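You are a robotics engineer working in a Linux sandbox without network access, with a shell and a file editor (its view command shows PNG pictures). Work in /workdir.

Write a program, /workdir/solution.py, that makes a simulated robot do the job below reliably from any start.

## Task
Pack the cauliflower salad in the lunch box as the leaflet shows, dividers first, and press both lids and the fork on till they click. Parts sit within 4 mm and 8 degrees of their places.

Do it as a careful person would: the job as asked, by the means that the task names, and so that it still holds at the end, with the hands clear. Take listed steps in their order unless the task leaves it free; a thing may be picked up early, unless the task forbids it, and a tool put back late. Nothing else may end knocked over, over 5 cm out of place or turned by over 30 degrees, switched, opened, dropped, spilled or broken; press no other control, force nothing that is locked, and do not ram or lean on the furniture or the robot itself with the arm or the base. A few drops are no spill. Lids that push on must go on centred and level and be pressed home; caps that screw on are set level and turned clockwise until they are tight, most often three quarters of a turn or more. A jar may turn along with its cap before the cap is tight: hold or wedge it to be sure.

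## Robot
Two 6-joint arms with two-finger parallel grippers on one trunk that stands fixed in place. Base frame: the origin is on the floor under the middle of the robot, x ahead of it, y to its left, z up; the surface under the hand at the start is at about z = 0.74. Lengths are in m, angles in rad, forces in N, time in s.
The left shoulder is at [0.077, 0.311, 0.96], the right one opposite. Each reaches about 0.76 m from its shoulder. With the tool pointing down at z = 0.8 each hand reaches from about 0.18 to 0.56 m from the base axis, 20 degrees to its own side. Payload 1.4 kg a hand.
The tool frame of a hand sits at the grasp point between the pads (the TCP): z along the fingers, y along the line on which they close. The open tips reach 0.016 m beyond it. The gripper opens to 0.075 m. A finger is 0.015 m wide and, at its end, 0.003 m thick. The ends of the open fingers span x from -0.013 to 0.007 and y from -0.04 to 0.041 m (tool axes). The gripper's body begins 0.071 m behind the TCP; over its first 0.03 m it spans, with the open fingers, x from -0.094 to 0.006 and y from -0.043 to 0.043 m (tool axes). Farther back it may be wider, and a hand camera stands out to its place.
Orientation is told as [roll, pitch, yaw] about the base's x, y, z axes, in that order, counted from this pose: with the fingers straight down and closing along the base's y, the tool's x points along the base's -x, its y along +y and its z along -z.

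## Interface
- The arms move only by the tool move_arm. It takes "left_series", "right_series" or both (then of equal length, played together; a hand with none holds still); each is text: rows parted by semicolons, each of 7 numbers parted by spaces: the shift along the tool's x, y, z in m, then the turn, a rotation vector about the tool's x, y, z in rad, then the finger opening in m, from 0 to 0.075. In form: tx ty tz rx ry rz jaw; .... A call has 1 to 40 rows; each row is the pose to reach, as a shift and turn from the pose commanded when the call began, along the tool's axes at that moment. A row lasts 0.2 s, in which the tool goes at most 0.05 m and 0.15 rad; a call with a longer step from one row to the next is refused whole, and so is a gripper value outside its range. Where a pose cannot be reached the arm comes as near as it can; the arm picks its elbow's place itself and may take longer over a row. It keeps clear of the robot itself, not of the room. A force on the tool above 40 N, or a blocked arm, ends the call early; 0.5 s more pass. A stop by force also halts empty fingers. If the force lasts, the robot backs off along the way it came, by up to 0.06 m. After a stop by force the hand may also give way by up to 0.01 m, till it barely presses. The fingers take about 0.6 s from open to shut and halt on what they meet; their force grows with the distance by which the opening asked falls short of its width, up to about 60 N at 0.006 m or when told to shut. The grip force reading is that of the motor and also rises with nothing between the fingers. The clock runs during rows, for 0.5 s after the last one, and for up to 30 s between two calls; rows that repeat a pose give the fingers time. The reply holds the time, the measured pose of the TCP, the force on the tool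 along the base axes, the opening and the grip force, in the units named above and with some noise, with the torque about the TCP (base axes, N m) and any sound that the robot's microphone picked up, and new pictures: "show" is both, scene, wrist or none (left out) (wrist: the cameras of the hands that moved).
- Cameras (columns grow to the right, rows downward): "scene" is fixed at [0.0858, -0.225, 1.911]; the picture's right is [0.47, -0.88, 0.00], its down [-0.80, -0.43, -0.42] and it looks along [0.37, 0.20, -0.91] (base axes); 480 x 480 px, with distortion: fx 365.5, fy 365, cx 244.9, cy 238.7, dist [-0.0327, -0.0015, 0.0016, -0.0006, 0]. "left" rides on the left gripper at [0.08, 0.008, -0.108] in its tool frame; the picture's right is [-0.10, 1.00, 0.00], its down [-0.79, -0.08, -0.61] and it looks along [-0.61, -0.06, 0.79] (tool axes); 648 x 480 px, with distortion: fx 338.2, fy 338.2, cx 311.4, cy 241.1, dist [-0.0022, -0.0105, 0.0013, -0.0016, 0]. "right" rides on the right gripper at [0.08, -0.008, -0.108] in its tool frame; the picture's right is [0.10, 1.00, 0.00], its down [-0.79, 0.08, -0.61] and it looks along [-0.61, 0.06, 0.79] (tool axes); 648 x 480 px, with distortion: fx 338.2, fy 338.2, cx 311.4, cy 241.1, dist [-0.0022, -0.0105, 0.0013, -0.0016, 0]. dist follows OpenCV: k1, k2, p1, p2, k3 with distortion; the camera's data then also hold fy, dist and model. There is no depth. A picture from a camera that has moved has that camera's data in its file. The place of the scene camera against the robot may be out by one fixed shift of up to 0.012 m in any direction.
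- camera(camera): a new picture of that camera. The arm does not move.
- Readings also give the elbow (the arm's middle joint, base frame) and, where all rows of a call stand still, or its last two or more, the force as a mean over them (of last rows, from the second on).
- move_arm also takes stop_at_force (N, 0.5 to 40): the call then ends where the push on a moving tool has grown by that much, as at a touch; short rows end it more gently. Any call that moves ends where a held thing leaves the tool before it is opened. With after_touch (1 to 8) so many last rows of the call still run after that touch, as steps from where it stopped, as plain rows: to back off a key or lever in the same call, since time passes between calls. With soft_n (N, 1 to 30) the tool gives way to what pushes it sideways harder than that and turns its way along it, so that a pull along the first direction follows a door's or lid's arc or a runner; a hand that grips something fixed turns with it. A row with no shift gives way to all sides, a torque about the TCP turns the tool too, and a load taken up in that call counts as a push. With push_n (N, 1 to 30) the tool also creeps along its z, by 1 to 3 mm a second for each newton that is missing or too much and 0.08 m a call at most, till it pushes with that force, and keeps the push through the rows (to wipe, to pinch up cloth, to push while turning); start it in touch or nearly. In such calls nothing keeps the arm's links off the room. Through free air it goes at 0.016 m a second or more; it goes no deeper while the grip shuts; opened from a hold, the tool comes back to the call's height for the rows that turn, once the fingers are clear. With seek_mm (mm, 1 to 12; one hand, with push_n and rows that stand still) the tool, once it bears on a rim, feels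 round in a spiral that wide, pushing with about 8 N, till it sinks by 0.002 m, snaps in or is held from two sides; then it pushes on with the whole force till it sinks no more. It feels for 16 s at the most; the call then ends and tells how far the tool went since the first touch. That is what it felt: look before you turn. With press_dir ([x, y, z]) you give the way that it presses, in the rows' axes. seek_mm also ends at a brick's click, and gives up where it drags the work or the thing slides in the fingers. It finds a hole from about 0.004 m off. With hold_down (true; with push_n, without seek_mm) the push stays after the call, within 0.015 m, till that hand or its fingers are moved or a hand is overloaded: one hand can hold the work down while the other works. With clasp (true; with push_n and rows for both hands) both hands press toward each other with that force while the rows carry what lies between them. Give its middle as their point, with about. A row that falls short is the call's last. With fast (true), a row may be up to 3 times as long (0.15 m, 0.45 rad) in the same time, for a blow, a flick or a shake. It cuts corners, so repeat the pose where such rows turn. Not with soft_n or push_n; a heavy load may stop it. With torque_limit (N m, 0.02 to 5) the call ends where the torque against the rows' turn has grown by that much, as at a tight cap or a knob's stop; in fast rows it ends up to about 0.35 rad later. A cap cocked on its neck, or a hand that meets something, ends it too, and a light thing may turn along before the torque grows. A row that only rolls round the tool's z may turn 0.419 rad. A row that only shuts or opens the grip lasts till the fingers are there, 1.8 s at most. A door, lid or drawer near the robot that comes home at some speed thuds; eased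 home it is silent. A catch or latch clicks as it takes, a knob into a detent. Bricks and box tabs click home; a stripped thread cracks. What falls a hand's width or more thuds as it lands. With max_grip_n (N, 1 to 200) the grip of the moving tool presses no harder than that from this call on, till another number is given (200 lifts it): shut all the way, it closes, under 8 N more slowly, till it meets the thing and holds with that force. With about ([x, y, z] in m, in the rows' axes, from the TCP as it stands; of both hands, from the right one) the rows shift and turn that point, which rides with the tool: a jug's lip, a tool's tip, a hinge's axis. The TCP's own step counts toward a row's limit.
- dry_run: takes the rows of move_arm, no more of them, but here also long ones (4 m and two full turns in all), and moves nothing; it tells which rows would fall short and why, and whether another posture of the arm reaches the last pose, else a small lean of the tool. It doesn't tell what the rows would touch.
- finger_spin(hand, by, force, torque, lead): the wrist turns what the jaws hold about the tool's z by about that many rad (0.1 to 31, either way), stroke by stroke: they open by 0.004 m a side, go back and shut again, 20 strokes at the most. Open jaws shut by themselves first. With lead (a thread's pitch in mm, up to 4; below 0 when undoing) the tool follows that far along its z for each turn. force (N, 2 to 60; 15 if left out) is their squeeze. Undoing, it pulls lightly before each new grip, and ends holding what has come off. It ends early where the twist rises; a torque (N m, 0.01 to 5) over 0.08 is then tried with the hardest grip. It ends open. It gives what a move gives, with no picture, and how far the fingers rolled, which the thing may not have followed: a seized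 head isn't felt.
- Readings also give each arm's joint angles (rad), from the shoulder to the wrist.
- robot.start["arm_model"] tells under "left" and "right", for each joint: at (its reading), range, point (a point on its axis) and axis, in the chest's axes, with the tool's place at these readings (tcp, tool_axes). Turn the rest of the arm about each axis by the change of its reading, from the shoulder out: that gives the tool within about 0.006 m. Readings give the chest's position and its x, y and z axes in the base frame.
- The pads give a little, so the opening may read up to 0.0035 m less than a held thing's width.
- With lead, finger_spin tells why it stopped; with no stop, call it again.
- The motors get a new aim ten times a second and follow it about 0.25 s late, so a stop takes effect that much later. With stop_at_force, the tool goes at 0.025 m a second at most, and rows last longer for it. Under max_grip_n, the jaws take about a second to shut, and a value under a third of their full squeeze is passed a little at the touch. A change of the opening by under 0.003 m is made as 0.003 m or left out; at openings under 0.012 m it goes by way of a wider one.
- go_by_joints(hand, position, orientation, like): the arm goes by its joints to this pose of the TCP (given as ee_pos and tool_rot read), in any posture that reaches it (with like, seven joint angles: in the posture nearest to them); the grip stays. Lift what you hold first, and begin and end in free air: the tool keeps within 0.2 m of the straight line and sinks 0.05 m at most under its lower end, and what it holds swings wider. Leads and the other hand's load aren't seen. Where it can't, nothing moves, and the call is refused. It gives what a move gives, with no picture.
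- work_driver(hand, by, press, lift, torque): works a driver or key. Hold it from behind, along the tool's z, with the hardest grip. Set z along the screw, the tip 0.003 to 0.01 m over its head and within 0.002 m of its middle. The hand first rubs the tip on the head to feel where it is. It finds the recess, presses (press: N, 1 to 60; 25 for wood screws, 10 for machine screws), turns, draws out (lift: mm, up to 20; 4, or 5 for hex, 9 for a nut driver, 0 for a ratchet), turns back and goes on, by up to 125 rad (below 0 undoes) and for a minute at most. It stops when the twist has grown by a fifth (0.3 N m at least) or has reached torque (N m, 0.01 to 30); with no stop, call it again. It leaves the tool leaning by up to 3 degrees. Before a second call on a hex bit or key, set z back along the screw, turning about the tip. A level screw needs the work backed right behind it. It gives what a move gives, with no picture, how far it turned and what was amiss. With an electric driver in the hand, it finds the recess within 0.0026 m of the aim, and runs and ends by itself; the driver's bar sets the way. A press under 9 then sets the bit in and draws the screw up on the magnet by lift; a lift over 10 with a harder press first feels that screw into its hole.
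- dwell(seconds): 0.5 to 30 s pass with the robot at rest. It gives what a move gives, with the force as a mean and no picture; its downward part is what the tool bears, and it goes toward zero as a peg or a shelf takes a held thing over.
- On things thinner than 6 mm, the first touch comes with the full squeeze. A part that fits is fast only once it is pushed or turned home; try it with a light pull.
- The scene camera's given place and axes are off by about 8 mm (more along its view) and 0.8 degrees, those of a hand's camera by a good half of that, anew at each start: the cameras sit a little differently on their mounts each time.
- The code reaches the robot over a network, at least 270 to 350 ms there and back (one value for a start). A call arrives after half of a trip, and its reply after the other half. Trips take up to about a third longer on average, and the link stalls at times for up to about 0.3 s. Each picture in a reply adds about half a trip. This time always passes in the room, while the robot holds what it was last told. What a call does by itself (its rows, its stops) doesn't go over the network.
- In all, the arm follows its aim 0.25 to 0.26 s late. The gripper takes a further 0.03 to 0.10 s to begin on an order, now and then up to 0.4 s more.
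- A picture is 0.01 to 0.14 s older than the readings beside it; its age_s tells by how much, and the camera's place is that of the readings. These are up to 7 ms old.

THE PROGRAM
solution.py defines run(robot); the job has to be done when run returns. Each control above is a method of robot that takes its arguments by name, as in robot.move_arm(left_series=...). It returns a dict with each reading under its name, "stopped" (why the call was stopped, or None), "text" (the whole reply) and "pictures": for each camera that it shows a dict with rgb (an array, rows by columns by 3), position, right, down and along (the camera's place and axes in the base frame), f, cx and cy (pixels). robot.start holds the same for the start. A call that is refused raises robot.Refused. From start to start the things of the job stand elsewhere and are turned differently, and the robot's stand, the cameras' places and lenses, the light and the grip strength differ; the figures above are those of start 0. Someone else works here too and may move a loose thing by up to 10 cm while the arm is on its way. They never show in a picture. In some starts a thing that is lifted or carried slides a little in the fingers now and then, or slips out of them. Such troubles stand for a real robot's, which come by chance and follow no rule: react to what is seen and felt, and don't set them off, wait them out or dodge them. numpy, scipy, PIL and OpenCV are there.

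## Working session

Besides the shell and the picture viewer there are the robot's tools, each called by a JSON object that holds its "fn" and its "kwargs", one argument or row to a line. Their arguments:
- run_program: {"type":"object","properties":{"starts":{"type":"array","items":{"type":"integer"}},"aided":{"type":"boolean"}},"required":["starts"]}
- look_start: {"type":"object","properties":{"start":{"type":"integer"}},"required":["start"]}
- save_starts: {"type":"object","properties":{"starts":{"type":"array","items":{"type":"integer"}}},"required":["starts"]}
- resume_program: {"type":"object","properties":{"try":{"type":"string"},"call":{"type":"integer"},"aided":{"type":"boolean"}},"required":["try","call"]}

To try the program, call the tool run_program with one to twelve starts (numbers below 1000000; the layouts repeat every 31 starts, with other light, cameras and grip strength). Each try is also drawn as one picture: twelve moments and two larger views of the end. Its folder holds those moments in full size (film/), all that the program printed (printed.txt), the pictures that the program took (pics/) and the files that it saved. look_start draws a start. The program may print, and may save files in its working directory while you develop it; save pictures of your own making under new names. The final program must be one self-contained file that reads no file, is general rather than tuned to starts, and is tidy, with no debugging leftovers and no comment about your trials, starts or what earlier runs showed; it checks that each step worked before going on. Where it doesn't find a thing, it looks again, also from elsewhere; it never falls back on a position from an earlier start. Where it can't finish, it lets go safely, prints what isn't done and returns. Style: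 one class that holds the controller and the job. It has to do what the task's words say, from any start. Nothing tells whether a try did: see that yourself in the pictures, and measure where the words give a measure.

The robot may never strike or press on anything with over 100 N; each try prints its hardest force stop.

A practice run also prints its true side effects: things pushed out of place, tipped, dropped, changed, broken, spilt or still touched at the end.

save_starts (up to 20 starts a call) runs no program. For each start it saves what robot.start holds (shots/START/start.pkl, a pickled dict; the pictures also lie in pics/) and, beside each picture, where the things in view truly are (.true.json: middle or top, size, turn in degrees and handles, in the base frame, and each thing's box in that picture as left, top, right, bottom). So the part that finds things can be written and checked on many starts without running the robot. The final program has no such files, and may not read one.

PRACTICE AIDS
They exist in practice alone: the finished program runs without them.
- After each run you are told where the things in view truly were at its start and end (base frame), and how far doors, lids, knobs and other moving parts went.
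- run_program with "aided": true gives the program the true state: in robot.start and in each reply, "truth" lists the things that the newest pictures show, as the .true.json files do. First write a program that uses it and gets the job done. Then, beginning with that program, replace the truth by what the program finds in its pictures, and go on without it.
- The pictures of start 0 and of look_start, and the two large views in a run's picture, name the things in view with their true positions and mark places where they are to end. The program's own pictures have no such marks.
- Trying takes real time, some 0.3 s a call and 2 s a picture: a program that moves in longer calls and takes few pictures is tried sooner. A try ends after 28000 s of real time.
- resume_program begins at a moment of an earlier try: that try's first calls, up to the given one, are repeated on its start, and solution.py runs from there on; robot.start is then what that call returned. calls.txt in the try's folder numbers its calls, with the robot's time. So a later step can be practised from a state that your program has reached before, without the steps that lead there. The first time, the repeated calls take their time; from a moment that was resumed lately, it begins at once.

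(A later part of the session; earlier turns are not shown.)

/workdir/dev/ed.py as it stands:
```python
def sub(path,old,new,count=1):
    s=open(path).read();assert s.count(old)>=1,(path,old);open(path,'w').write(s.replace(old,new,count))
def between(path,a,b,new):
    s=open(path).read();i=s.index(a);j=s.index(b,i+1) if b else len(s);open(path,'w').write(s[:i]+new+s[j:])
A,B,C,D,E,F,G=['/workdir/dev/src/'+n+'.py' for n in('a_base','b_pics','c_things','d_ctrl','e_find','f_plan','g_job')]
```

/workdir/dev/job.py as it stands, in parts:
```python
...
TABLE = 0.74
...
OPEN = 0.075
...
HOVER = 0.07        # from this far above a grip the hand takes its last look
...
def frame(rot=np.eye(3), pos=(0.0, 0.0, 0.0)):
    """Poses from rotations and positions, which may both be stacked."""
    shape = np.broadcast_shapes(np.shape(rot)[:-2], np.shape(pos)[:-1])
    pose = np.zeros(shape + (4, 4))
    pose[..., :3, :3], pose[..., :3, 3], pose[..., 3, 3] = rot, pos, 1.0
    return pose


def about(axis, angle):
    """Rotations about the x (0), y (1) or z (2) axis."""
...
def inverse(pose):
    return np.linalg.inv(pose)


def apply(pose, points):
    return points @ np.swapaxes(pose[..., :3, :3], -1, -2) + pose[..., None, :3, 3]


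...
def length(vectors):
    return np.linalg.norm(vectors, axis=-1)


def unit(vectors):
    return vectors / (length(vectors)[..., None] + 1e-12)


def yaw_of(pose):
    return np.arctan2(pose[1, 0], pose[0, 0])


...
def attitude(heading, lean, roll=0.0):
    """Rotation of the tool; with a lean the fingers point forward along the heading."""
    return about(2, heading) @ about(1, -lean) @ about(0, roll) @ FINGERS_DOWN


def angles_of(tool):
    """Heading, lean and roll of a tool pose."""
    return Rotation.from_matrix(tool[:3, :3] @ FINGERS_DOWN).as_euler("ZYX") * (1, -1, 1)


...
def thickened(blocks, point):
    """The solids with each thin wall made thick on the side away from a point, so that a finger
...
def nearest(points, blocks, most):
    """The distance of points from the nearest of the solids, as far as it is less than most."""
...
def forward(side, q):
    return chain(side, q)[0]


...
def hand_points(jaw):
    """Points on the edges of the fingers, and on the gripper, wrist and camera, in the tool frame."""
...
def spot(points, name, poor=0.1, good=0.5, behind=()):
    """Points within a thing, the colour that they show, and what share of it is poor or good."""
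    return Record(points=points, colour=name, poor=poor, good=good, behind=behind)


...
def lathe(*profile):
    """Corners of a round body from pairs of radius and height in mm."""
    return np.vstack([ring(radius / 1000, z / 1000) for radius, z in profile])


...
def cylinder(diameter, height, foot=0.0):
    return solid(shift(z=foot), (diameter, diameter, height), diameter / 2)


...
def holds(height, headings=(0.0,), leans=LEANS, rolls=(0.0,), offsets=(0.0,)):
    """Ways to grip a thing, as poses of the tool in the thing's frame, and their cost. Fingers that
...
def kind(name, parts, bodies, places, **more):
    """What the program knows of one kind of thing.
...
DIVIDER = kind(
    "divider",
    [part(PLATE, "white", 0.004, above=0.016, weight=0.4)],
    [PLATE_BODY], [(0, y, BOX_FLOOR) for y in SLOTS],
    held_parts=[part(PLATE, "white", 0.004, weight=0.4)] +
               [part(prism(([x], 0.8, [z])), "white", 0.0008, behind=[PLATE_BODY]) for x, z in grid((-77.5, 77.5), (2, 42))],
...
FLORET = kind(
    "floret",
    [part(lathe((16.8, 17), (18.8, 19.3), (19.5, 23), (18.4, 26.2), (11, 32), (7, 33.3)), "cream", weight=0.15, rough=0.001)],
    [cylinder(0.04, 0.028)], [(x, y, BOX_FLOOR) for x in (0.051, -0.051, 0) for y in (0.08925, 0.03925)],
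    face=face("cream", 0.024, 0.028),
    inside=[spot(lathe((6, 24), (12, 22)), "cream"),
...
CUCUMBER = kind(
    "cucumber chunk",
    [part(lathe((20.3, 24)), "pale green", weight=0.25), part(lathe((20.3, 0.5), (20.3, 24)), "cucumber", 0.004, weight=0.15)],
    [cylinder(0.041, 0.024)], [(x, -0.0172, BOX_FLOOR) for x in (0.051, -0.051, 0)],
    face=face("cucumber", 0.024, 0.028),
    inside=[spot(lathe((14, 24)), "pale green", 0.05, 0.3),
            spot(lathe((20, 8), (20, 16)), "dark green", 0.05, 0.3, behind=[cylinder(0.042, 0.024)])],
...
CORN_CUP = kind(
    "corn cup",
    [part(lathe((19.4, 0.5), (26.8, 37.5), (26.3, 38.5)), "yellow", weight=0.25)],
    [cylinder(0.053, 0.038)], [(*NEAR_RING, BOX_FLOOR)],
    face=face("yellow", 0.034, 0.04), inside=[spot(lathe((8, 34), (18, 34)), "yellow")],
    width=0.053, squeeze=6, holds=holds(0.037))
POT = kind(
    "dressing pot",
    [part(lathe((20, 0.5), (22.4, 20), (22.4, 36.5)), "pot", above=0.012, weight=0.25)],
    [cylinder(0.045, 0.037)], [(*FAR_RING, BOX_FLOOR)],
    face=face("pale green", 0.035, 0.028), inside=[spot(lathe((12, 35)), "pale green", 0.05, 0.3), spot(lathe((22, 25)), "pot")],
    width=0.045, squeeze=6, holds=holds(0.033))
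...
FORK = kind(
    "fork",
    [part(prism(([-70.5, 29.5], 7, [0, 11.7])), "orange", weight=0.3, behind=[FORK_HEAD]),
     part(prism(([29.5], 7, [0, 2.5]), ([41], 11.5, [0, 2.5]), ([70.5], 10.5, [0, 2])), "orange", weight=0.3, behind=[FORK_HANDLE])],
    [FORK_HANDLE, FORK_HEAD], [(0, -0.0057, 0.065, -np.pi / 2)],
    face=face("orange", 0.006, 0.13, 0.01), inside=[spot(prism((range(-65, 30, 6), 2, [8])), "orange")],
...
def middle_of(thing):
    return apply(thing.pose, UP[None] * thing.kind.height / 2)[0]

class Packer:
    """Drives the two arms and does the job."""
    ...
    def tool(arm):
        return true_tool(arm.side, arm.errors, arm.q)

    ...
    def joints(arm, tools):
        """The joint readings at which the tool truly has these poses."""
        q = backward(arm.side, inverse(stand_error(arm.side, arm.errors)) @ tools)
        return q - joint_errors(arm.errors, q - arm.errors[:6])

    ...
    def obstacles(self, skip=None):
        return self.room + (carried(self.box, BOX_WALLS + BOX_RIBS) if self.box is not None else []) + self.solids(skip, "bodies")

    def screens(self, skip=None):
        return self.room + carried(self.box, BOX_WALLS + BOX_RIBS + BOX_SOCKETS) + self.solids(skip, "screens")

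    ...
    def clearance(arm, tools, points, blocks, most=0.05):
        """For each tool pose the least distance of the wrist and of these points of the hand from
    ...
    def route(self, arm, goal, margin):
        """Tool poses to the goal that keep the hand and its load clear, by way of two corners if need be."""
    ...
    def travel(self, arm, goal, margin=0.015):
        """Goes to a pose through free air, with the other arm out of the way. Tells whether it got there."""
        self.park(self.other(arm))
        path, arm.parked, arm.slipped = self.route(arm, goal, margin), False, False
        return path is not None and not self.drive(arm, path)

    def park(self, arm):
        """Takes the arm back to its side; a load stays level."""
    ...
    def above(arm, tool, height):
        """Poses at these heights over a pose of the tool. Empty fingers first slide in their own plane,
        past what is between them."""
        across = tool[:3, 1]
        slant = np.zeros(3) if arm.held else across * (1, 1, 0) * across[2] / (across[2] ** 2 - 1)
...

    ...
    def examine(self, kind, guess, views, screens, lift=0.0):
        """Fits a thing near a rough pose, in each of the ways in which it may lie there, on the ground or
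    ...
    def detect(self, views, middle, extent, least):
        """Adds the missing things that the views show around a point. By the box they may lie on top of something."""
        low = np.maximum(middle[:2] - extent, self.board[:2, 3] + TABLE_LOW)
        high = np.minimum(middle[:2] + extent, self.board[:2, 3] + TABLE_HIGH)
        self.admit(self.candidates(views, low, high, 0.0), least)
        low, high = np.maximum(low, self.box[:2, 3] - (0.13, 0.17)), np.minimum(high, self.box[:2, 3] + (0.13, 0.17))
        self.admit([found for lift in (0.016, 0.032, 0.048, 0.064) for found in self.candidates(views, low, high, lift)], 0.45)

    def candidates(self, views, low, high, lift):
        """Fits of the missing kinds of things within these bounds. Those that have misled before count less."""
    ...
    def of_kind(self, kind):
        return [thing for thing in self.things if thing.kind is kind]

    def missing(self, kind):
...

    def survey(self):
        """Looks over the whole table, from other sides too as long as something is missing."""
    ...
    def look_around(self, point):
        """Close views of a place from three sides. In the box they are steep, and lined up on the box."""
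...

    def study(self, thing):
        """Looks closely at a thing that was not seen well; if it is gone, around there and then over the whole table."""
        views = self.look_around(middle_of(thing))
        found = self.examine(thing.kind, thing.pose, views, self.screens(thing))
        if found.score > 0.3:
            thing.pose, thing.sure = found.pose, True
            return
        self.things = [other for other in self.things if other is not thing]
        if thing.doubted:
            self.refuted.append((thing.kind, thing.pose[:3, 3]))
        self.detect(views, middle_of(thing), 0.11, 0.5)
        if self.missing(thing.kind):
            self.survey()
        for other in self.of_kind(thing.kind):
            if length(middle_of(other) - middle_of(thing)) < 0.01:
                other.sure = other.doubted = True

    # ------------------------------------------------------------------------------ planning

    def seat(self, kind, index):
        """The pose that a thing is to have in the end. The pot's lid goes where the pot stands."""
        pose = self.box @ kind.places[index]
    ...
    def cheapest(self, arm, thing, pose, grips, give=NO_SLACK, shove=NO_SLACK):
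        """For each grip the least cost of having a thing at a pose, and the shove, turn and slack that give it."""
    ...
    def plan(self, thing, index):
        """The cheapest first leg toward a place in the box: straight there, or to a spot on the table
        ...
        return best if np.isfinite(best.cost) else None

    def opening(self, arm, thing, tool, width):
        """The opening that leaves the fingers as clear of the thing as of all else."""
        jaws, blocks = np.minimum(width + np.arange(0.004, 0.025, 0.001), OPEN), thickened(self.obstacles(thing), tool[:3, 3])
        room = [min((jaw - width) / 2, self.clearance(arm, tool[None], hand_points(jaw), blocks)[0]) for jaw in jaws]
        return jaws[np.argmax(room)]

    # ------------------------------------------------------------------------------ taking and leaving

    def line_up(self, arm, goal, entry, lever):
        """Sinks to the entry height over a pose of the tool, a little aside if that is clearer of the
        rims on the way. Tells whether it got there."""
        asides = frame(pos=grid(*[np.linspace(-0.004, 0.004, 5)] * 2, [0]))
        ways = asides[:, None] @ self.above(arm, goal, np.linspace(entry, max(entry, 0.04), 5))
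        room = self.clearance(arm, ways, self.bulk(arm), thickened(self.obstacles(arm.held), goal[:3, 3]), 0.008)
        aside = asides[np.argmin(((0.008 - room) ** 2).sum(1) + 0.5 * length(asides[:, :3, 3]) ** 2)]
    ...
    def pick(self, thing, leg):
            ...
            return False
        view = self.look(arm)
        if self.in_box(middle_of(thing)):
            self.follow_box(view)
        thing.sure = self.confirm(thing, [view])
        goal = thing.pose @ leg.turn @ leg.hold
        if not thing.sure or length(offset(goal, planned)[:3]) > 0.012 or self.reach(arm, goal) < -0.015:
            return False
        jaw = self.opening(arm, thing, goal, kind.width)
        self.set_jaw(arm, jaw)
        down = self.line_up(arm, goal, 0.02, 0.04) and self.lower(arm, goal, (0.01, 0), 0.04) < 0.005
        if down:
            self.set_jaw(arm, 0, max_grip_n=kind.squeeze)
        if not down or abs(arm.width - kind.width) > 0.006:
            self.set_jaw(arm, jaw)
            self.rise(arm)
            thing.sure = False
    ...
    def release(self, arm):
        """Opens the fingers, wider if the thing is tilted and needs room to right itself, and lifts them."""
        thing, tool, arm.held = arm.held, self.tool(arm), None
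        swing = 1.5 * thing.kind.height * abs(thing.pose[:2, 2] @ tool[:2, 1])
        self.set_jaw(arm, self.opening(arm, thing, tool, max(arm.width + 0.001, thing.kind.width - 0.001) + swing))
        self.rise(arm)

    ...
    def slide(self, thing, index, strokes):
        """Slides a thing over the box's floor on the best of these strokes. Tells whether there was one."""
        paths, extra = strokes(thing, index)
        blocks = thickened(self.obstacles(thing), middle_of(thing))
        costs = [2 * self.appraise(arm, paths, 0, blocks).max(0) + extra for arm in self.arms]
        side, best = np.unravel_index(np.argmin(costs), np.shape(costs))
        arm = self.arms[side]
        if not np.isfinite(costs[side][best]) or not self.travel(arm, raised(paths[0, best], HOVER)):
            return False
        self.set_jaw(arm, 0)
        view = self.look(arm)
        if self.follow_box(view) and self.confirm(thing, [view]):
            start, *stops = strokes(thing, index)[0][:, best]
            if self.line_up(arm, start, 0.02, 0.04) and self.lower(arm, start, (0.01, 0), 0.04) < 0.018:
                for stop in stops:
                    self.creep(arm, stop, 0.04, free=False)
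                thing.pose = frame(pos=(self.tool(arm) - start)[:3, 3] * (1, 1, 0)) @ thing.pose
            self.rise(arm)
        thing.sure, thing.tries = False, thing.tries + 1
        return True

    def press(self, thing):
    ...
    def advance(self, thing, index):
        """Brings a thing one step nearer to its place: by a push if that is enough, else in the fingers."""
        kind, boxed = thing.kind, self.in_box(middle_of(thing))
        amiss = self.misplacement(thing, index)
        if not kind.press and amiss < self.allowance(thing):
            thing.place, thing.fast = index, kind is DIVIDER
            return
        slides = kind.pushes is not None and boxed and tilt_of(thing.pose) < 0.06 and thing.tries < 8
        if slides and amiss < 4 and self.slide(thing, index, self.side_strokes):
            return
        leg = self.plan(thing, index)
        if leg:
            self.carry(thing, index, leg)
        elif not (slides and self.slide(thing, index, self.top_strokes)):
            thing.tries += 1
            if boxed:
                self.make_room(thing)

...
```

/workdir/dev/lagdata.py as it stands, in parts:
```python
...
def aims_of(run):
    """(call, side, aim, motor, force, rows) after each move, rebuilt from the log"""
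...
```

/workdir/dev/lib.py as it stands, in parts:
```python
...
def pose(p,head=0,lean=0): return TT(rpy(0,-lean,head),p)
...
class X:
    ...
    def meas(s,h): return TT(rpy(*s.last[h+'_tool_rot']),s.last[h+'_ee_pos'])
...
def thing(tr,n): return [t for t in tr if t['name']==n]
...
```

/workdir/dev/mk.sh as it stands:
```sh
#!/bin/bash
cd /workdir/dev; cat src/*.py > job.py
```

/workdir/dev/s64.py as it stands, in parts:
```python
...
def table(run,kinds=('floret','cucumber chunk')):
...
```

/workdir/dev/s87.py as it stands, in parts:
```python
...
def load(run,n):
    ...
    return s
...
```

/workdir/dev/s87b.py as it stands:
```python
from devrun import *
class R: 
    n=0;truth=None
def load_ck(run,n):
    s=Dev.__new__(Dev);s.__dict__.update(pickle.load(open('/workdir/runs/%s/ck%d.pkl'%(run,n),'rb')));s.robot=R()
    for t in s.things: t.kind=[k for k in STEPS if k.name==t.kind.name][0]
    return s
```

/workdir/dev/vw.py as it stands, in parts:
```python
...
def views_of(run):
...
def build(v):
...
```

View /workdir/dev/b.png

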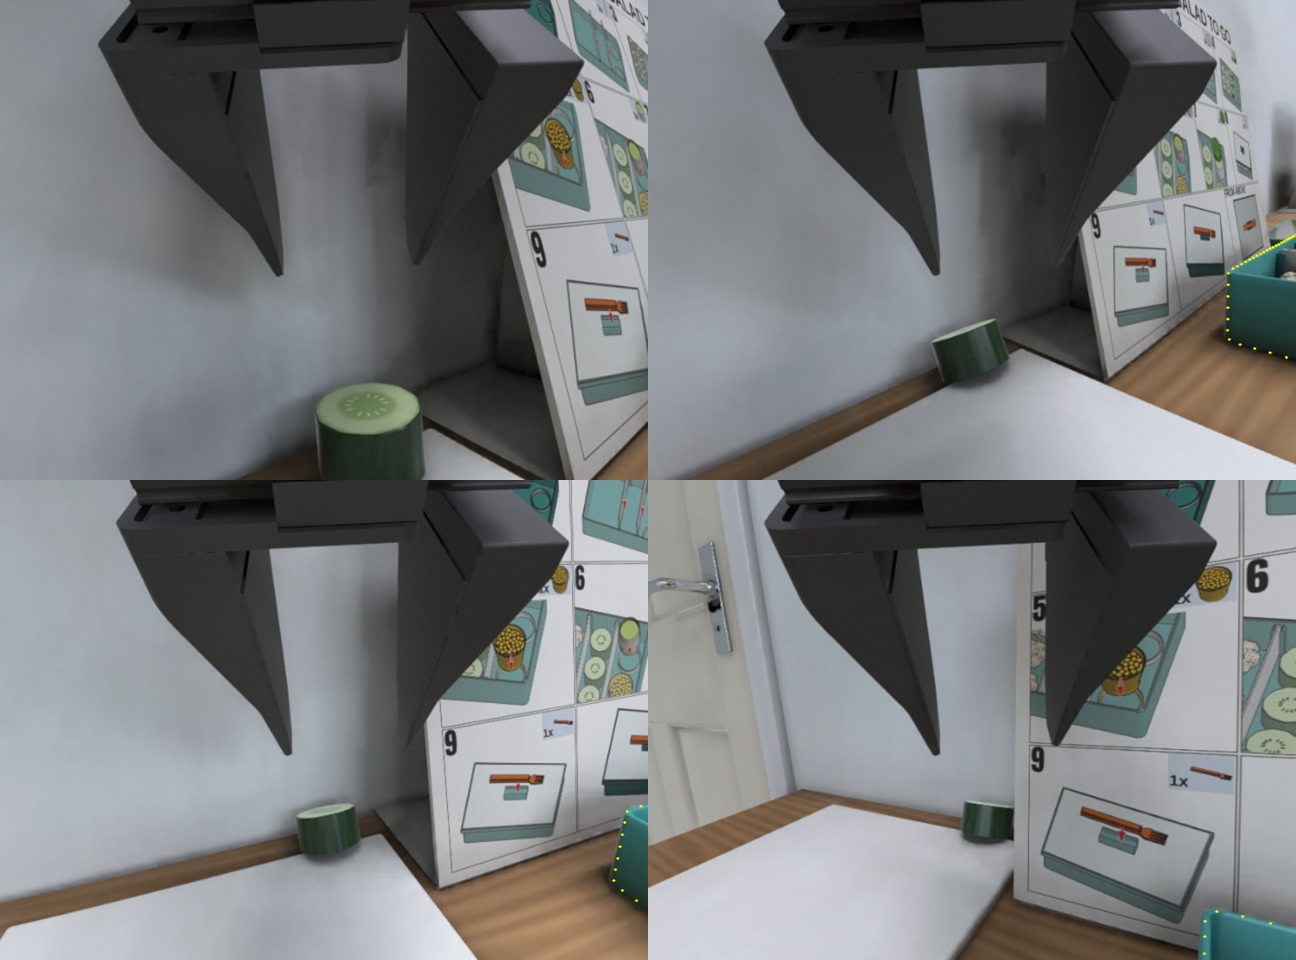

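View /workdir/dev/a.png

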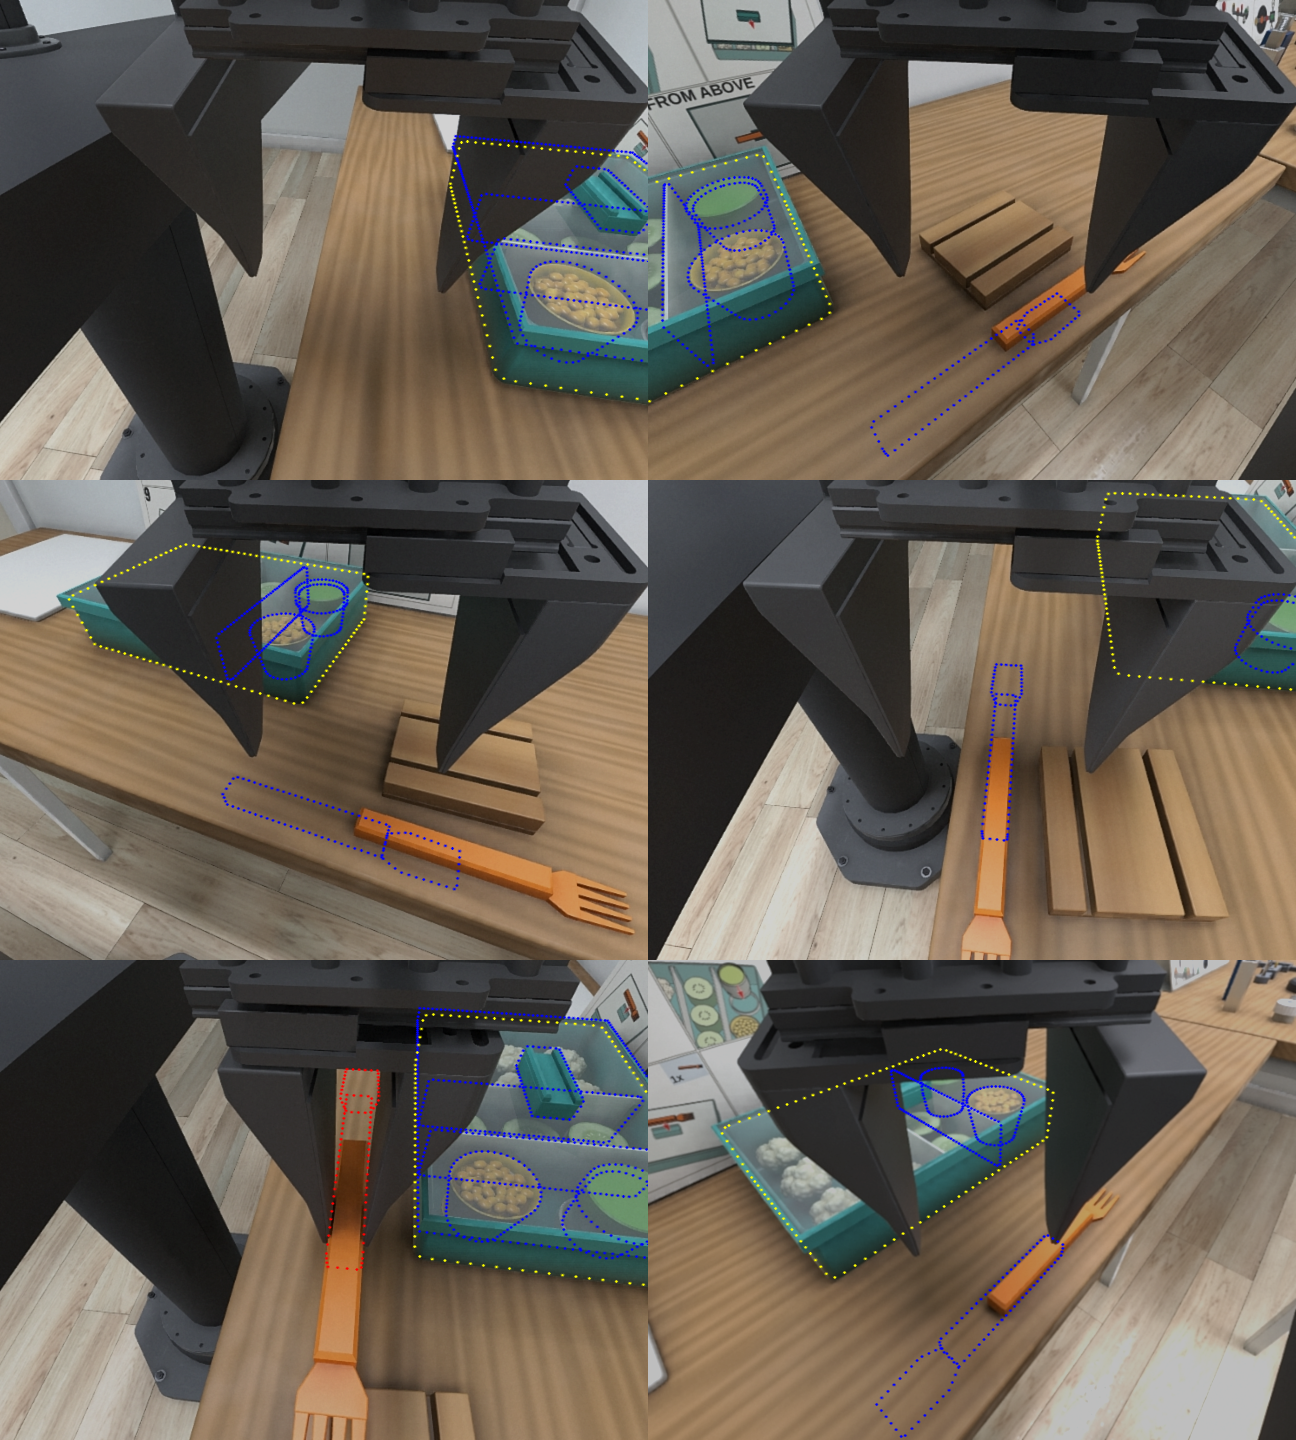

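```bash
cd /workdir/dev && cat > e_.py <<'E'
from ed import *
between(F,'    def opening(','    # ------------------------------------------------------------------------------ taking','''    def opening(self, thing, tool, width):
        """The opening that leaves the fingers as clear of the thing as of all that they open toward."""
        jaws, blocks = np.minimum(width + np.arange(0.004, 0.025, 0.001), OPEN), thickened(self.obstacles(thing), tool[:3, 3])
        points = apply(tool, np.array([hand_points(jaw) for jaw in jaws]))
        gaps = np.minimum(points[..., 2] - TABLE, nearest(points, blocks, 0.05))
        nearing = gaps < gaps[0] - 0.04 * (jaws - jaws[0])[:, None]
        return jaws[np.argmax(np.minimum((jaws - width) / 2, np.where(nearing, gaps, np.inf).min(1)))]

''')
sub(F,"self.opening(arm, thing, goal, kind.width)","self.opening(thing, goal, kind.width)")
sub(F,"self.opening(arm, thing, tool, max(","self.opening(thing, tool, max(")
sub(C,'''spot(lathe((14, 24)), "pale green", 0.05, 0.3),''','''spot(lathe((14, 24)), "pale green", 0.05, 0.3, behind=[cylinder(0.042, 0.026)]),''')
between(E,'    def study(','zzzz','') if 0 else None
s=open(E).read();i=s.index('    def study(')
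open(E,'w').write(s[:i]+'''    def study(self, thing):
        """Looks closely at a thing that was not seen well. If it is not plainly there, a better fit is
        sought around it, and if it is gone, over the whole table."""
        middle = middle_of(thing)
        views = self.look_around(middle)
        found = self.examine(thing.kind, thing.pose, views, self.screens(thing))
        self.things = [other for other in self.things if other is not thing]
        if found.score < 0.3 and thing.doubted:
            self.refuted.append((thing.kind, thing.pose[:3, 3]))
        if found.score < 0.7:
            self.detect(views, middle, 0.11, max(0.5, found.score + 0.1))
        if self.missing(thing.kind) and found.score > 0.3:
            thing.pose, thing.sure = found.pose, True
            self.things.append(thing)
            return
        if self.missing(thing.kind):
            self.survey()
        for other in self.of_kind(thing.kind):
            if length(middle_of(other) - middle) < 0.01:
                other.sure = other.doubted = True
''')
sub(E,"for found in self.candidates(views, low, high, lift)], 0.45)","for found in self.candidates(views, low, high, lift)],\n                   max(least, 0.45))")
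sub(G,'''            thing.tries += 1
            if boxed:
''','''            thing.sure, thing.tries = False, thing.tries + 1
            if boxed:
''')
E
python e_.py && ./mk.sh && cat > s97.py <<'E'
from s93 import *
import time
# fork study of 034_start40
run='034_start40';V=views_of(run)
for ck,ns in ((705,(709,711,713)),):
    s=load_ck(run,ck);t=s.of_kind(FORK)[0];vs=[v for v in V if v.n in ns]
    s.look_around=lambda p:[build(v) for v in vs];s.survey=lambda:print('survey')
    t0=time.time();Packer.study(s,t);print([(x.pose[:3,3].round(3),dg(yaw_of(x.pose)),x.sure) for x in s.of_kind(FORK)],time.time()-t0)
s=load_ck(run,713);s.shunned=[];t=s.of_kind(FORK)[0];leg=Packer.plan(s,t,0);arm=leg.arm
goal=s.above(arm,t.pose@leg.turn@leg.hold,HOVER);print(goal[:3,3].round(3),dg(angles_of(goal)),s.tool(arm)[:3,3].round(3),dg(angles_of(s.tool(arm))),s.joints(arm,goal).round(2),arm.q.round(2))
print(s.route(arm,goal,.015) is None)
arm.q=s.joints(arm,frame(attitude(-.5,.25),(.31,-.46,.98)));print(s.route(arm,goal,.015) is None)
# openings
s=load_ck('034_start42',376);s.shunned=[]
for t in s.things:
    if t.place is None:
        leg=Packer.plan(s,t,1 if t.kind is CUCUMBER else 0)
        if leg: g=t.pose@leg.turn@leg.hold;print(t.kind.name,round(leg.cost,1),dg(angles_of(g)),mm(s.opening(t,g,t.kind.width)))
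s=load_ck('034_start41',max(int(f.split('ck')[-1][:-4]) for f in glob.glob('/workdir/runs/034_start41/ck*.pkl') if int(f.split('ck')[-1][:-4])<630));s.shunned=[]
for t in s.things:
    if t.place is not None and t.kind in (FLORET,CUCUMBER,DIVIDER,POT,CORN_CUP):
        for arm in s.arms:
            c,v=s.cheapest(arm,t,t.pose,t.kind.holds.poses);j=np.argmin(c+t.kind.holds.cost)
            if np.isfinite(c[j]):
                g=t.pose@v[j]@t.kind.holds.poses[j];jaws=np.minimum(t.kind.width+np.arange(.004,.025,.001),OPEN);bl=thickened(s.obstacles(t),g[:3,3])
                old=jaws[np.argmax([min((j-t.kind.width)/2,s.clearance(arm,g[None],hand_points(j),bl)[0]) for j in jaws])]
                print(t.kind.name,t.place,arm.side,dg(angles_of(g)),mm(old),mm(s.opening(t,g,t.kind.width)))
E
sed -i 's/t.kind in (FLORET,CUCUMBER,DIVIDER,POT,CORN_CUP)/any(t.kind is k for k in (FLORET,CUCUMBER,DIVIDER,POT,CORN_CUP))/' s97.py; OMP_NUM_THREADS=1 python s97.py
```

```text
0   admit [('fork', 0.89), ('fork', 0.32), ('fork', 0.22)] [('fork', '')]
[(array([ 0.277, -0.329,  0.74 ]), -89.3, np.True_)] 1.4698681831359863
[ 0.276 -0.303  0.831] [-90.2, 14.9, 0.0] [ 0.263 -0.279  0.827] [70.4, 25.6, 1.3] [ 0.01  0.01  0.87  0.74 -0.28  1.55] [-0.03 -0.09  0.99  0.59  0.41 -1.27]
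True
False
lunch box lid 0.0 [-0.7, 7.4, -0.1] 75.0
corn cup 0.4 [-0.0, -0.0, -0.0] 73.0
dressing pot lid 1.9 [-30.0, 0.0, 0.0] 75.0
cucumber chunk 7.4 [-30.0, 52.1, -0.0] 49.0
dressing pot 0.0 [-90.0, 14.9, -0.0] 69.0
fork 0.4 [-83.3, -7.5, 0.0] 38.0
cucumber chunk 1.1 [75.0, 14.9, 0.0] 65.0
divider 0 left [-3.7, 14.9, -0.2] 9.0 9.0
divider 0 right [-3.7, 14.9, -0.2] 9.0 9.0
divider 1 left [-3.7, 29.8, -0.2] 7.0 7.0
divider 1 right [-3.8, 7.5, -0.2] 8.0 8.0
dressing pot 0 left [-48.7, 37.4, -0.1] 49.0 49.0
dressing pot 0 right [-78.8, 0.2, -0.0] 54.0 51.0
corn cup 0 left [-93.8, 30.0, 0.0] 58.0 58.0
corn cup 0 right [86.2, -0.2, -0.0] 59.0 59.0
cucumber chunk 2 left [-94.4, 29.9, 1.3] 45.0 45.0
cucumber chunk 2 right [86.5, 14.8, -1.1] 45.0 45.0
floret 5 left [-93.8, 22.5, -0.0] 46.0 46.0
floret 5 right [86.2, 22.2, 0.0] 46.0 46.0
floret 4 left [-93.8, 15.0, 0.1] 47.0 47.0
floret 4 right [86.3, 29.7, -0.1] 46.0 46.0
floret 1 left [-93.8, 22.5, 11.4] 44.0 44.0
floret 1 right [86.2, 29.6, -11.4] 44.0 44.0
floret 3 left [86.2, -7.6, 11.5] 44.0 44.0
floret 3 right [86.2, 22.2, 11.5] 44.0 44.0
floret 2 left [-3.7, 15.0, 11.4] 44.0 44.0
floret 2 right [-3.7, 15.0, 11.4] 44.0 44.0
floret 0 left [-93.8, 15.0, 11.6] 44.0 44.0
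floret 0 right [-18.8, 15.0, 25.8] 44.0 44.0
```

```bash
cd /workdir/dev && cat > e_.py <<'E'
from ed import *
sub(D,'''        """Goes to a pose through free air, with the other arm out of the way. Tells whether it got there."""
        self.park(self.other(arm))
        path, arm.parked, arm.slipped = self.route(arm, goal, margin), False, False
''','''        """Goes to a pose through free air, by way of the arm's own side if need be, and with the other
        arm out of the way. Tells whether it got there."""
        self.park(self.other(arm))
        path = self.route(arm, goal, margin)
        if path is None and not arm.parked:
            self.park(arm)
            path = self.route(arm, goal, margin)
        arm.parked = arm.slipped = False
''')
E
python e_.py && ./mk.sh; cat > brief.sh <<'E'
#!/bin/bash
# compact view of a dev log
grep -v "grip sc\|confirm floret 3\|confirm cucumber 3" /workdir/runs/$1/printed.txt | grep -v "confirm.* e\[" | grep -v "down \[" | sed 's/cucumber chunk/cuc/; s/seen[0-9.]* d \[[^]]*\] //; s/ F \[.*//; s/ \+/ /g' | cut -c1-110
E
chmod +x brief.sh; ./brief.sh 034_start33 | sed -n '/DONE divider/,/DONE cuc/p' | head -100
```

```text
163 DONE divider
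163 STUDY floret [0.431 0.42 ]
170 studied [0.35, 0.84, 0.1, 0.35, 0.23, 0.25, 0.3, 0.38, 0.77, 0.38, 0.23, 0.23] e[3.5, 1.8, 0.3] t64/63
170 PICK floret [0.349 0.323] left cost2.5 direct
201 let go est[-0.1, 0.0, 1.8] t0
204 confirm floret 1 sc0.84 est[-0.3, 0.7, -0.0] t0 TRUE[-0.4, 0.4, 0.3] t0
204 PICK floret [0.433 0.421] left cost4.7 [ 0.33 -0.1 ]
229 PICK floret [ 0.332 -0.101] left cost2.5 direct
260 let go est[0.2, 0.2, 1.5] t0
263 confirm floret 1 sc0.85 est[-3.2, -0.8, 0.1] t0 TRUE[-4.1, -1.2, 0.3] t0
263 INSPECT 1
269 PICK floret [0.555 0.063] left cost2.5 direct
271 confirm floret 1 sc0.89 est[-4.3, -1.5, 0.1] t0 TRUE[-4.2, -1.0, 0.3] t0
303 let go est[0.6, 0.5, 0.9] t1
306 confirm floret 1 sc0.86 est[0.9, 2.2, 0.2] t0 TRUE[2.2, 2.5, 0.3] t0
306 INSPECT 1
312 PICK floret [0.367 0.406] left cost2.7 direct
337 let go est[-0.0, 0.0, 0.3] t0
340 confirm floret 1 sc0.90 est[-0.7, 0.1, 0.0] t0 TRUE[-0.5, 1.0, 0.3] t0
340 PICK floret [0.6 0.519] left cost3.6 direct
373 let go est[-0.9, 0.9, 6.2] t0
376 confirm floret 1 sc0.90 est[0.2, 0.3, 0.0] t0 TRUE[-0.8, 1.0, 0.3] t0
376 PICK floret [0.529 0.53 ] left cost0.3 direct
405 let go est[0.1, -0.3, -0.2] t0
408 confirm floret 1 sc0.96 est[-0.3, 0.4, -0.0] t0 TRUE[-0.6, -0.2, 0.3] t0
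408 PICK floret [0.667 0.515] left cost3.1 [ 0.33 -0.1 ]
431 PICK floret [ 0.332 -0.101] left cost0.3 direct
463 let go est[-0.3, 0.2, 2.0] t0
466 confirm floret 1 sc0.96 est[-0.1, 1.0, 0.0] t0 TRUE[-0.8, 0.8, 0.3] t0
466 INSPECT 6
472 DONE floret
472 PICK cuc [0.666 0.312] left cost4.6 [0.39 0.02]
494 PICK cuc [0.388 0.019] left cost1.8 direct
526 let go est[-2.8, -0.8, 3.3] t10
529 confirm cucumber 1 sc0.86 est[-2.7, 0.2, 0.3] t0 TRUE[-3.0, 0.2, -0.0] t0
529 INSPECT 1
535 SLIDE side_strokes est[-3.1, 0.3, 0.3] t0 TRUE[-3.0, 0.2, -0.0] t0
538 confirm cucumber 1 sc0.84 est[-3.2, 0.6, 0.6] t0 TRUE[-3.0, 0.3, -0.0] t0
548 slid to est[-5.2, 4.0, 0.6] t0
548 STUDY cuc [0.553 0.012]
554 studied [0.88, 0.5, 0.26, 0.2, 0.33, 0.39, 0.2, 0.17, 0.46] est[-2.1, 0.4, 0.4] t0 TRUE[-2.0, 1.2, -0.0] t
554 PICK cuc [0.514 0.377] left cost1.9 direct
575 let go est[2.7, -0.4, 6.5] t11
578 confirm cucumber 1 sc0.85 est[1.3, -1.4, 0.7] t0 TRUE[0.9, -1.7, -0.0] t0
578 PICK cuc [0.624 0.422] left cost1.7 direct
580 PICK FAILED w 51.8
580 STUDY cuc [0.624 0.422]
586 admit [('cucumb', 0.87)] [('cuc', 'e[2.7, -0.2, -0.7] t0/0')]
586 studied [0.0, 0.01] e[56.3, -12.9, -0.3] t0/0
586 PICK cuc [0.571 0.435] left cost1.7 direct
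611 let go est[-0.5, 0.4, 2.3] t0
614 confirm cucumber 1 sc0.85 est[-1.0, 0.2, 0.4] t0 TRUE[-1.0, 0.2, -0.0] t0
614 INSPECT 3
620 DONE cuc
```

```bash
cd /workdir/dev && cat > s98.py <<'E'
import glob,re,numpy as np,collections
from vw import *
rows=[];meas=collections.defaultdict(list)
for f in sorted(glob.glob('/workdir/runs/0[23]*_start*/printed.txt')):
    run=f.split('/')[-2]
    if run<'025' or run[:3] in('026','027','028','029','030','032'): continue
    V={v.n:v for v in views_of(run)}
    k=None;letgo=None
    for l in open(f):
        m=re.search(r'PICK (.*?) \[.*?(left|right)',l)
        if m: k,side=m.group(1),m.group(2);letgo=None
        m=re.search(r'down .*att \[(.*?)\]',l)
        if m: att=np.array(m.group(1).split(','),float)
        m=re.search(r'let go est\[(.*?)\] t(\d+)',l)
        if m: letgo=np.array(m.group(1).split(','),float)
        m=re.search(r'^(\d+) +confirm (\S+).*? (\d) sc.*est\[(.*?)\] t\d+ TRUE\[(.*?)\] t(\d+)',l)
        if m:
            e,t=np.array(m.group(4).split(','),float),np.array(m.group(5).split(','),float)
            if int(m.group(6))<10 and length(e-t)<8: meas[m.group(2),m.group(3)].append(e-t)
            if letgo is not None and m.group(3)=='1' and k in('floret','cucumber chunk') and int(m.group(6))<10:
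                v=V[int(m.group(1))];P=min([P for n,P,pl,h in v.things if n==k],key=lambda P:length(P[:2,3]-v.tool[:2,3]))
                p=apply(inverse(v.box),P[None,:3,3])[0];y=about(2,-yaw_of(v.box))@attitude(*np.radians(att))[:,1]
                sl=y[:2]*y[2]/(y[2]**2-1);u=unit(sl) if abs(att[2])>5 else y[:2]
                d=(t-letgo)[:2];rows.append((k[:3],round(abs(att[2])/6)*6,d@u,d@[-u[1],u[0]],letgo[2],length(t[:2]),run[-11:],side,np.rint(p[:2]*1e3).tolist(),att.tolist()))
            letgo=None
for key,v in meas.items():
    v=np.array(v);r=length(v[:,:2]);print(key,len(v),'mean',v.mean(0).round(2),'sd',v.std(0).round(2),'p95 %.1f max %.1f'%(np.percentile(r,95),r.max()))
G=collections.defaultdict(list)
for r in rows: G[r[:2]].append(r[2:6])
for g in sorted(G):
    v=np.array(G[g]);print(g,len(v),'along slant %.1f +- %.1f, across %.1f +- %.1f'%(v[:,0].mean(),v[:,0].std(),v[:,1].mean(),v[:,1].std()),'final',np.sort(v[:,3]).round(1).tolist()[-8:])
for r in rows:
    if r[5]>2.8: print(r[0],r[1],np.round(r[2:6],1),*r[6:])
E
OMP_NUM_THREADS=1 python s98.py
```

```text
('divider', '1') 26 mean [-0.53 -0.05 -0.1 ] sd [0.73 0.49 0.08] p95 1.8 max 2.2
('floret', '1') 89 mean [-0.12  0.07 -0.27] sd [0.57 0.66 0.12] p95 1.4 max 1.7
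('floret', '3') 156 mean [-0.24 -0.13 -0.31] sd [0.54 0.51 0.15] p95 1.3 max 1.8
('cucumber', '1') 51 mean [-0.04  0.05  0.4 ] sd [0.48 0.51 0.17] p95 1.2 max 1.5
('cucumber', '3') 74 mean [ 0.01  0.01 -0.01] sd [0.43 0.49 0.22] p95 1.0 max 1.4
('corn', '1') 10 mean [-0.18 -0.16  0.25] sd [0.67 0.42 0.43] p95 1.2 max 1.2
('dressing', '1') 42 mean [-0.08 -1.42 -0.16] sd [0.7  2.23 0.62] p95 5.8 max 7.3
('lunch', '1') 8 mean [-0.07  0.04 -1.92] sd [0.84 0.47 0.48] p95 1.6 max 1.8
('cuc', 0) 12 along slant -0.1 +- 0.5, across -0.5 +- 0.9 final [1.0, 1.0, 1.3, 1.4, 1.7, 1.9, 1.9, 2.0]
('cuc', 6) 1 along slant 0.3 +- 0.0, across 0.9 +- 0.0 final [3.2]
('cuc', 12) 27 along slant -1.3 +- 0.8, across -0.1 +- 0.9 final [2.3, 2.5, 2.5, 2.6, 2.6, 3.0, 3.0, 5.4]
('flo', 0) 27 along slant -0.1 +- 0.8, across -0.2 +- 1.2 final [1.8, 1.9, 1.9, 2.1, 2.2, 2.4, 3.0, 3.5]
('flo', 6) 6 along slant -0.3 +- 0.7, across 0.1 +- 0.6 final [0.2, 0.7, 1.0, 1.0, 1.5, 2.7]
('flo', 12) 43 along slant 0.7 +- 1.5, across 0.3 +- 1.3 final [2.7, 3.0, 3.1, 3.6, 3.8, 4.0, 4.3, 4.3]
('flo', 24) 3 along slant 0.1 +- 0.6, across -0.0 +- 1.8 final [1.0, 1.8, 3.3]
cuc 12 [-0.9  1.8  5.1  3. ] 025_start35 right [-51.0, -17.0] [91.0, 15.0, 11.0]
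flo 0 [-1.8  0.7 -0.1  3. ] 025_start36 right [-51.0, 89.0] [-44.0, -15.0, -0.0]
cuc 6 [0.3 0.9 1.7 3.2] 031_start38 left [0.0, -17.0] [-92.0, 26.0, 6.0]
flo 0 [-0.4 -3.   0.2  3.5] 033_start40 left [0.0, 39.0] [-92.0, 38.0, -0.0]
flo 12 [ 2.8 -2.8  0.9  3.8] 033_start41 right [51.0, 39.0] [82.0, 17.0, -11.0]
flo 12 [ 3.4 -0.8  1.4  4. ] 033_start41 right [51.0, 39.0] [81.0, 14.0, -11.0]
flo 12 [3.  0.4 0.3 3.1] 033_start41 right [-51.0, 39.0] [81.0, 15.0, 11.0]
cuc 12 [-1.   0.6  6.8  5.4] 033_start41 right [-51.0, -17.0] [78.0, 15.0, 11.0]
flo 12 [ 1.5 -0.4  1.8  3. ] 033_start42 left [51.0, 39.0] [-94.0, 15.0, 11.0]
flo 12 [4.4 1.2 1.5 4.3] 034_start33 left [51.0, 39.0] [-90.0, 15.0, 11.0]
flo 24 [-0.1 -2.6  0.9  3.3] 034_start33 left [51.0, 39.0] [60.0, 15.0, -25.0]
cuc 12 [-0.1 -1.   3.3  3. ] 034_start33 left [51.0, -17.0] [-81.0, 29.0, 12.0]
flo 12 [4.5 3.1 1.3 4.3] 034_start41 left [51.0, 89.0] [-123.0, -15.0, 11.0]
flo 12 [2.7 2.3 1.5 3.6] 034_start42 left [-51.0, 39.0] [-94.0, 15.0, -12.0]
```

```bash
cd /workdir/dev && cat > s99.py <<'E'
import glob,re,numpy as np,collections
from lagdata import *
for f in sorted(glob.glob('/workdir/runs/03[34]*_start*/printed.txt')+glob.glob('/workdir/runs/025*_start*/printed.txt')):
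    run=f.split('/')[-2];L=load('/workdir/runs/'+run)
    M={m.n:m for m in aims_of(run)};V={v.n:v for v in views_of(run)};k=None;letgo=None
    for l in open(f):
        m=re.search(r'PICK (.*?) \[.*?(left|right)',l)
        if m: k,side=m.group(1),m.group(2);letgo=None
        m=re.search(r'down .*att \[(.*?)\]',l)
        if m: att=np.array(m.group(1).split(','),float)
        m=re.search(r'^(\d+) +let go est\[(.*?)\] t(\d+)',l)
        if m: n0,letgo=int(m.group(1)),np.array(m.group(2).split(','),float)
        m=re.search(r'^(\d+) +confirm (\S+).*? (\d) sc.*est\[(.*?)\] t\d+ TRUE\[(.*?)\] t(\d+)',l)
        if m and letgo is not None:
            if k=='floret' and 8<abs(att[2])<15 and n0 in M and n0+1 in M:
                v=V[int(m.group(1))];R=about(2,-yaw_of(v.box));y=R@attitude(*np.radians(att))[:,1];u=unit(y[:2]*y[2]/(y[2]**2-1))
                t=np.array(m.group(5).split(','),float);P=[R@forward(side,M[n].q)[:3,3]*1e3 for n in(n0,n0+1,n0+2)]
                print(run[-11:],n0,side[0],att,'push %4.1f'%((t-letgo)[:2]@u),'at %4.1f z%4.1f'%(letgo[:2]@u,letgo[2]),'open moves %4.1f'%((P[1]-P[0])[:2]@u),'w',mm([L[n][2][side+'_gripper_width'] for n in(n0,n0+1)]),'asked',mm(float(L[n0+1][1][side+'_series'].split()[-1])),'rise %4.1f'%((P[2]-P[1])[:2]@u),'lag',np.rint((M[n0].aim-M[n0].q)*1e3)[1:4])
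            letgo=None
E
OMP_NUM_THREADS=1 python s99.py | sort -t'h' -k2 | cut -c1-170
```

```text
025_start35 216 l [-87.   7. -12.] push  0.1 at  0.2 z 2.5 open moves -0.1 w [36.5, 43.3] asked 43.0 rise  2.4 lag [ 20. -14.  15.]
025_start33 356 l [90. -8. 12.] push  0.1 at  1.1 z 1.9 open moves -0.1 w [37.1, 42.9] asked 43.0 rise -0.5 lag [ 18. -11. -12.]
025_start33 326 l [-90.  30. -12.] push  0.1 at -0.1 z 0.1 open moves  0.2 w [37.4, 43.5] asked 43.0 rise  0.1 lag [ 20.  14. -14.]
025_start33 165 l [-89.  14.  11.] push  1.4 at -0.2 z 1.8 open moves -0.0 w [37.8, 42.9] asked 43.0 rise  1.1 lag [ 18. -11. -15.]
025_start34 183 l [-96.  22.  11.] push -0.0 at -0.1 z-0.3 open moves  0.2 w [37.1, 43.3] asked 43.0 rise  0.7 lag [ 17.   7. -19.]
025_start33 526 l [-89.  24. -12.] push -0.1 at  0.5 z 1.7 open moves  0.5 w [36.8, 43.8] asked 44.0 rise -2.4 lag [-31. -11.  25.]
025_start34 266 l [-96.  14. -11.] push -0.3 at -0.5 z 1.8 open moves  0.5 w [36.7, 42.5] asked 43.0 rise -1.1 lag [ 21.  11. -16.]
025_start35 166 l [-87.  -1.  11.] push -0.6 at  0.1 z 2.4 open moves -0.6 w [39.1, 44.1] asked 44.1 rise -1.7 lag [21. -9. 14.]
025_start34 148 l [-96.  15.  11.] push -1.4 at  0.4 z 0.4 open moves  0.0 w [37.4, 43.3] asked 43.0 rise  0.2 lag [ 23.   2. -17.]
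025_start35 193 l [-86.  15.  11.] push -1.5 at -0.1 z 1.1 open moves  0.2 w [36.9, 42.6] asked 43.0 rise -0.6 lag [ 19.   8. -23.]Traceback (most recent call last):
  File "/workdir/dev/s99.py", line 17, in <module>
    t=np.array(m.group(5).split(','),float);P=[R@forward(side,M[n].q)[:3,3]*1e3 for n in(n0,n0+1,n0+2)]
                                                              ~^^^
KeyError: 250
```

```bash
cd /workdir/dev && sed -i 's/and n0 in M and n0+1 in M/and n0 in M and n0+1 in M and n0+2 in M/' s99.py && OMP_NUM_THREADS=1 python s99.py | awk '{i=index($0,"push"); print substr($0,i+5,4), $0}' | sort -n | cut -c6-170 | tail -32
```

```text
025_start33 526 l [-89.  24. -12.] push -0.1 at  0.5 z 1.7 open moves  0.5 w [36.8, 43.8] asked 44.0 rise -2.4 lag [-31. -11.  25.]
033_start39 155 l [-78.   0.  11.] push -0.1 at -0.2 z 0.7 open moves  0.3 w [36.8, 43.7] asked 43.3 rise  4.2 lag [ 19. -15. -11.]
033_start42 161 l [-94.   7.  11.] push  0.0 at -0.0 z 1.9 open moves  0.4 w [37.9, 43.8] asked 43.6 rise  5.5 lag [31. -2. -9.]
025_start34 183 l [-96.  22.  11.] push -0.0 at -0.1 z-0.3 open moves  0.2 w [37.1, 43.3] asked 43.0 rise  0.7 lag [ 17.   7. -19.]
025_start33 326 l [-90.  30. -12.] push  0.1 at -0.1 z 0.1 open moves  0.2 w [37.4, 43.5] asked 43.0 rise  0.1 lag [ 20.  14. -14.]
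025_start33 356 l [90. -8. 12.] push  0.1 at  1.1 z 1.9 open moves -0.1 w [37.1, 42.9] asked 43.0 rise -0.5 lag [ 18. -11. -12.]
025_start35 216 l [-87.   7. -12.] push  0.1 at  0.2 z 2.5 open moves -0.1 w [36.5, 43.3] asked 43.0 rise  2.4 lag [ 20. -14.  15.]
034_start33 373 l [-90.  21. -11.] push  0.1 at -1.0 z 6.2 open moves  0.1 w [38.4, 43.5] asked 43.5 rise  3.6 lag [-36.   5.  -6.]
034_start40 301 l [-92.  15. -12.] push  0.1 at -0.3 z 0.7 open moves  0.2 w [38.1, 42.9] asked 43.3 rise  5.1 lag [ 21. -10.  -8.]
034_start42 216 l [-94.  15.  11.] push  0.1 at -0.3 z 2.8 open moves -0.1 w [36.2, 43.0] asked 43.0 rise  5.8 lag [ 18.   3. -18.]
034_start40 235 r [ 88.   7. -11.] push  0.2 at  0.2 z-0.0 open moves -0.2 w [36.6, 43.7] asked 43.3 rise  7.8 lag [22.  1. -7.]
033_start41 676 r [81. 14. 11.] push  0.3 at -0.1 z 1.3 open moves  0.4 w [35.9, 42.9] asked 43.1 rise  6.3 lag [ 24. -19.  -6.]
033_start42 356 l [-94.  14.  11.] push  0.3 at  0.2 z 2.0 open moves -0.1 w [35.5, 43.5] asked 43.3 rise  5.7 lag [ 17.   6. -13.]
034_start33 201 l [-89.   7.  11.] push  0.3 at  0.1 z 1.8 open moves -0.2 w [38.4, 43.5] asked 43.7 rise  7.6 lag [21.  6. -8.]
033_start41 492 l [-9. 29. 11.] push  0.4 at -0.2 z 4.3 open moves  0.0 w [37.4, 43.7] asked 43.5 rise -1.3 lag [ 22.   4. -15.]
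025_start36 156 l [-89.  15.  11.] push  0.5 at  1.7 z 0.1 open moves -1.3 w [37.8, 44.0] asked 44.0 rise -2.5 lag [ 25.   6. -27.]
033_start39 185 l [-78.  14.  11.] push  0.7 at -0.4 z 0.9 open moves -0.3 w [38.9, 43.7] asked 43.9 rise  4.6 lag [ 21.  -4. -11.]
033_start41 421 r [ 81.  14. -11.] push  0.8 at -0.7 z 1.4 open moves  1.2 w [37.4, 43.3] asked 43.8 rise  5.1 lag [ 30. -19.  28.]
033_start40 260 l [-92.  15. -12.] push  1.1 at -0.1 z-0.1 open moves -0.3 w [37.4, 43.3] asked 43.3 rise  6.6 lag [ 19.   6. -13.]
034_start42 181 l [-94.   6.  11.] push  1.3 at  0.5 z 1.8 open moves  0.1 w [37.6, 43.5] asked 43.2 rise  5.6 lag [19.  8. 12.]
025_start33 165 l [-89.  14.  11.] push  1.4 at -0.2 z 1.8 open moves -0.0 w [37.8, 42.9] asked 43.0 rise  1.1 lag [ 18. -11. -15.]
033_start42 191 l [-94.  15.  11.] push  1.5 at  1.2 z 1.8 open moves  0.3 w [35.8, 43.8] asked 43.7 rise  5.0 lag [16.  8. 13.]
034_start41 272 l [-94.  15. -12.] push  1.5 at -0.7 z 1.2 open moves  0.1 w [37.8, 42.9] asked 43.3 rise  5.9 lag [ 19.  10. -16.]
034_start40 270 l [-92.  14. -11.] push  1.8 at -0.4 z 0.7 open moves  0.3 w [37.4, 43.3] asked 43.2 rise  6.4 lag [-28.   1.  15.]
033_start42 259 l [-94.  16. -12.] push  2.0 at  0.1 z 0.5 open moves -0.3 w [36.2, 43.0] asked 43.4 rise  6.7 lag [ 20.   9. -15.]
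034_start41 239 l [-94.  22.  11.] push  2.2 at  0.2 z 2.3 open moves -0.6 w [37.4, 43.3] asked 43.5 rise  4.6 lag [-29. -20.  23.]
034_start42 276 l [-94.  15. -12.] push  2.7 at -0.0 z 1.5 open moves  0.2 w [36.5, 43.4] asked 43.3 rise  6.6 lag [ 21.   7. -20.]
033_start41 329 r [ 82.  17. -11.] push  2.8 at  0.1 z 0.9 open moves -0.3 w [38.2, 44.1] asked 43.9 rise  7.6 lag [ 25. -18. -20.]
033_start41 525 r [81. 15. 11.] push  3.0 at  0.0 z 0.3 open moves  0.3 w [36.3, 43.3] asked 43.1 rise  5.1 lag [-37.   2.  -5.]
033_start41 373 r [ 81.  14. -11.] push  3.4 at  0.4 z 1.4 open moves  2.2 w [37.8, 44.1] asked 43.8 rise  6.7 lag [25.  9. -5.]
034_start33 260 l [-90.  15.  11.] push  4.4 at -0.2 z 1.5 open moves -0.3 w [38.4, 43.5] asked 43.4 rise  8.2 lag [ 31. -18. -11.]
034_start41 170 l [-123.  -15.   11.] push  4.5 at -1.0 z 1.3 open moves  0.2 w [35.9, 44.1] asked 43.7 rise  5.8 lag [ 19. -12.  13.]
```

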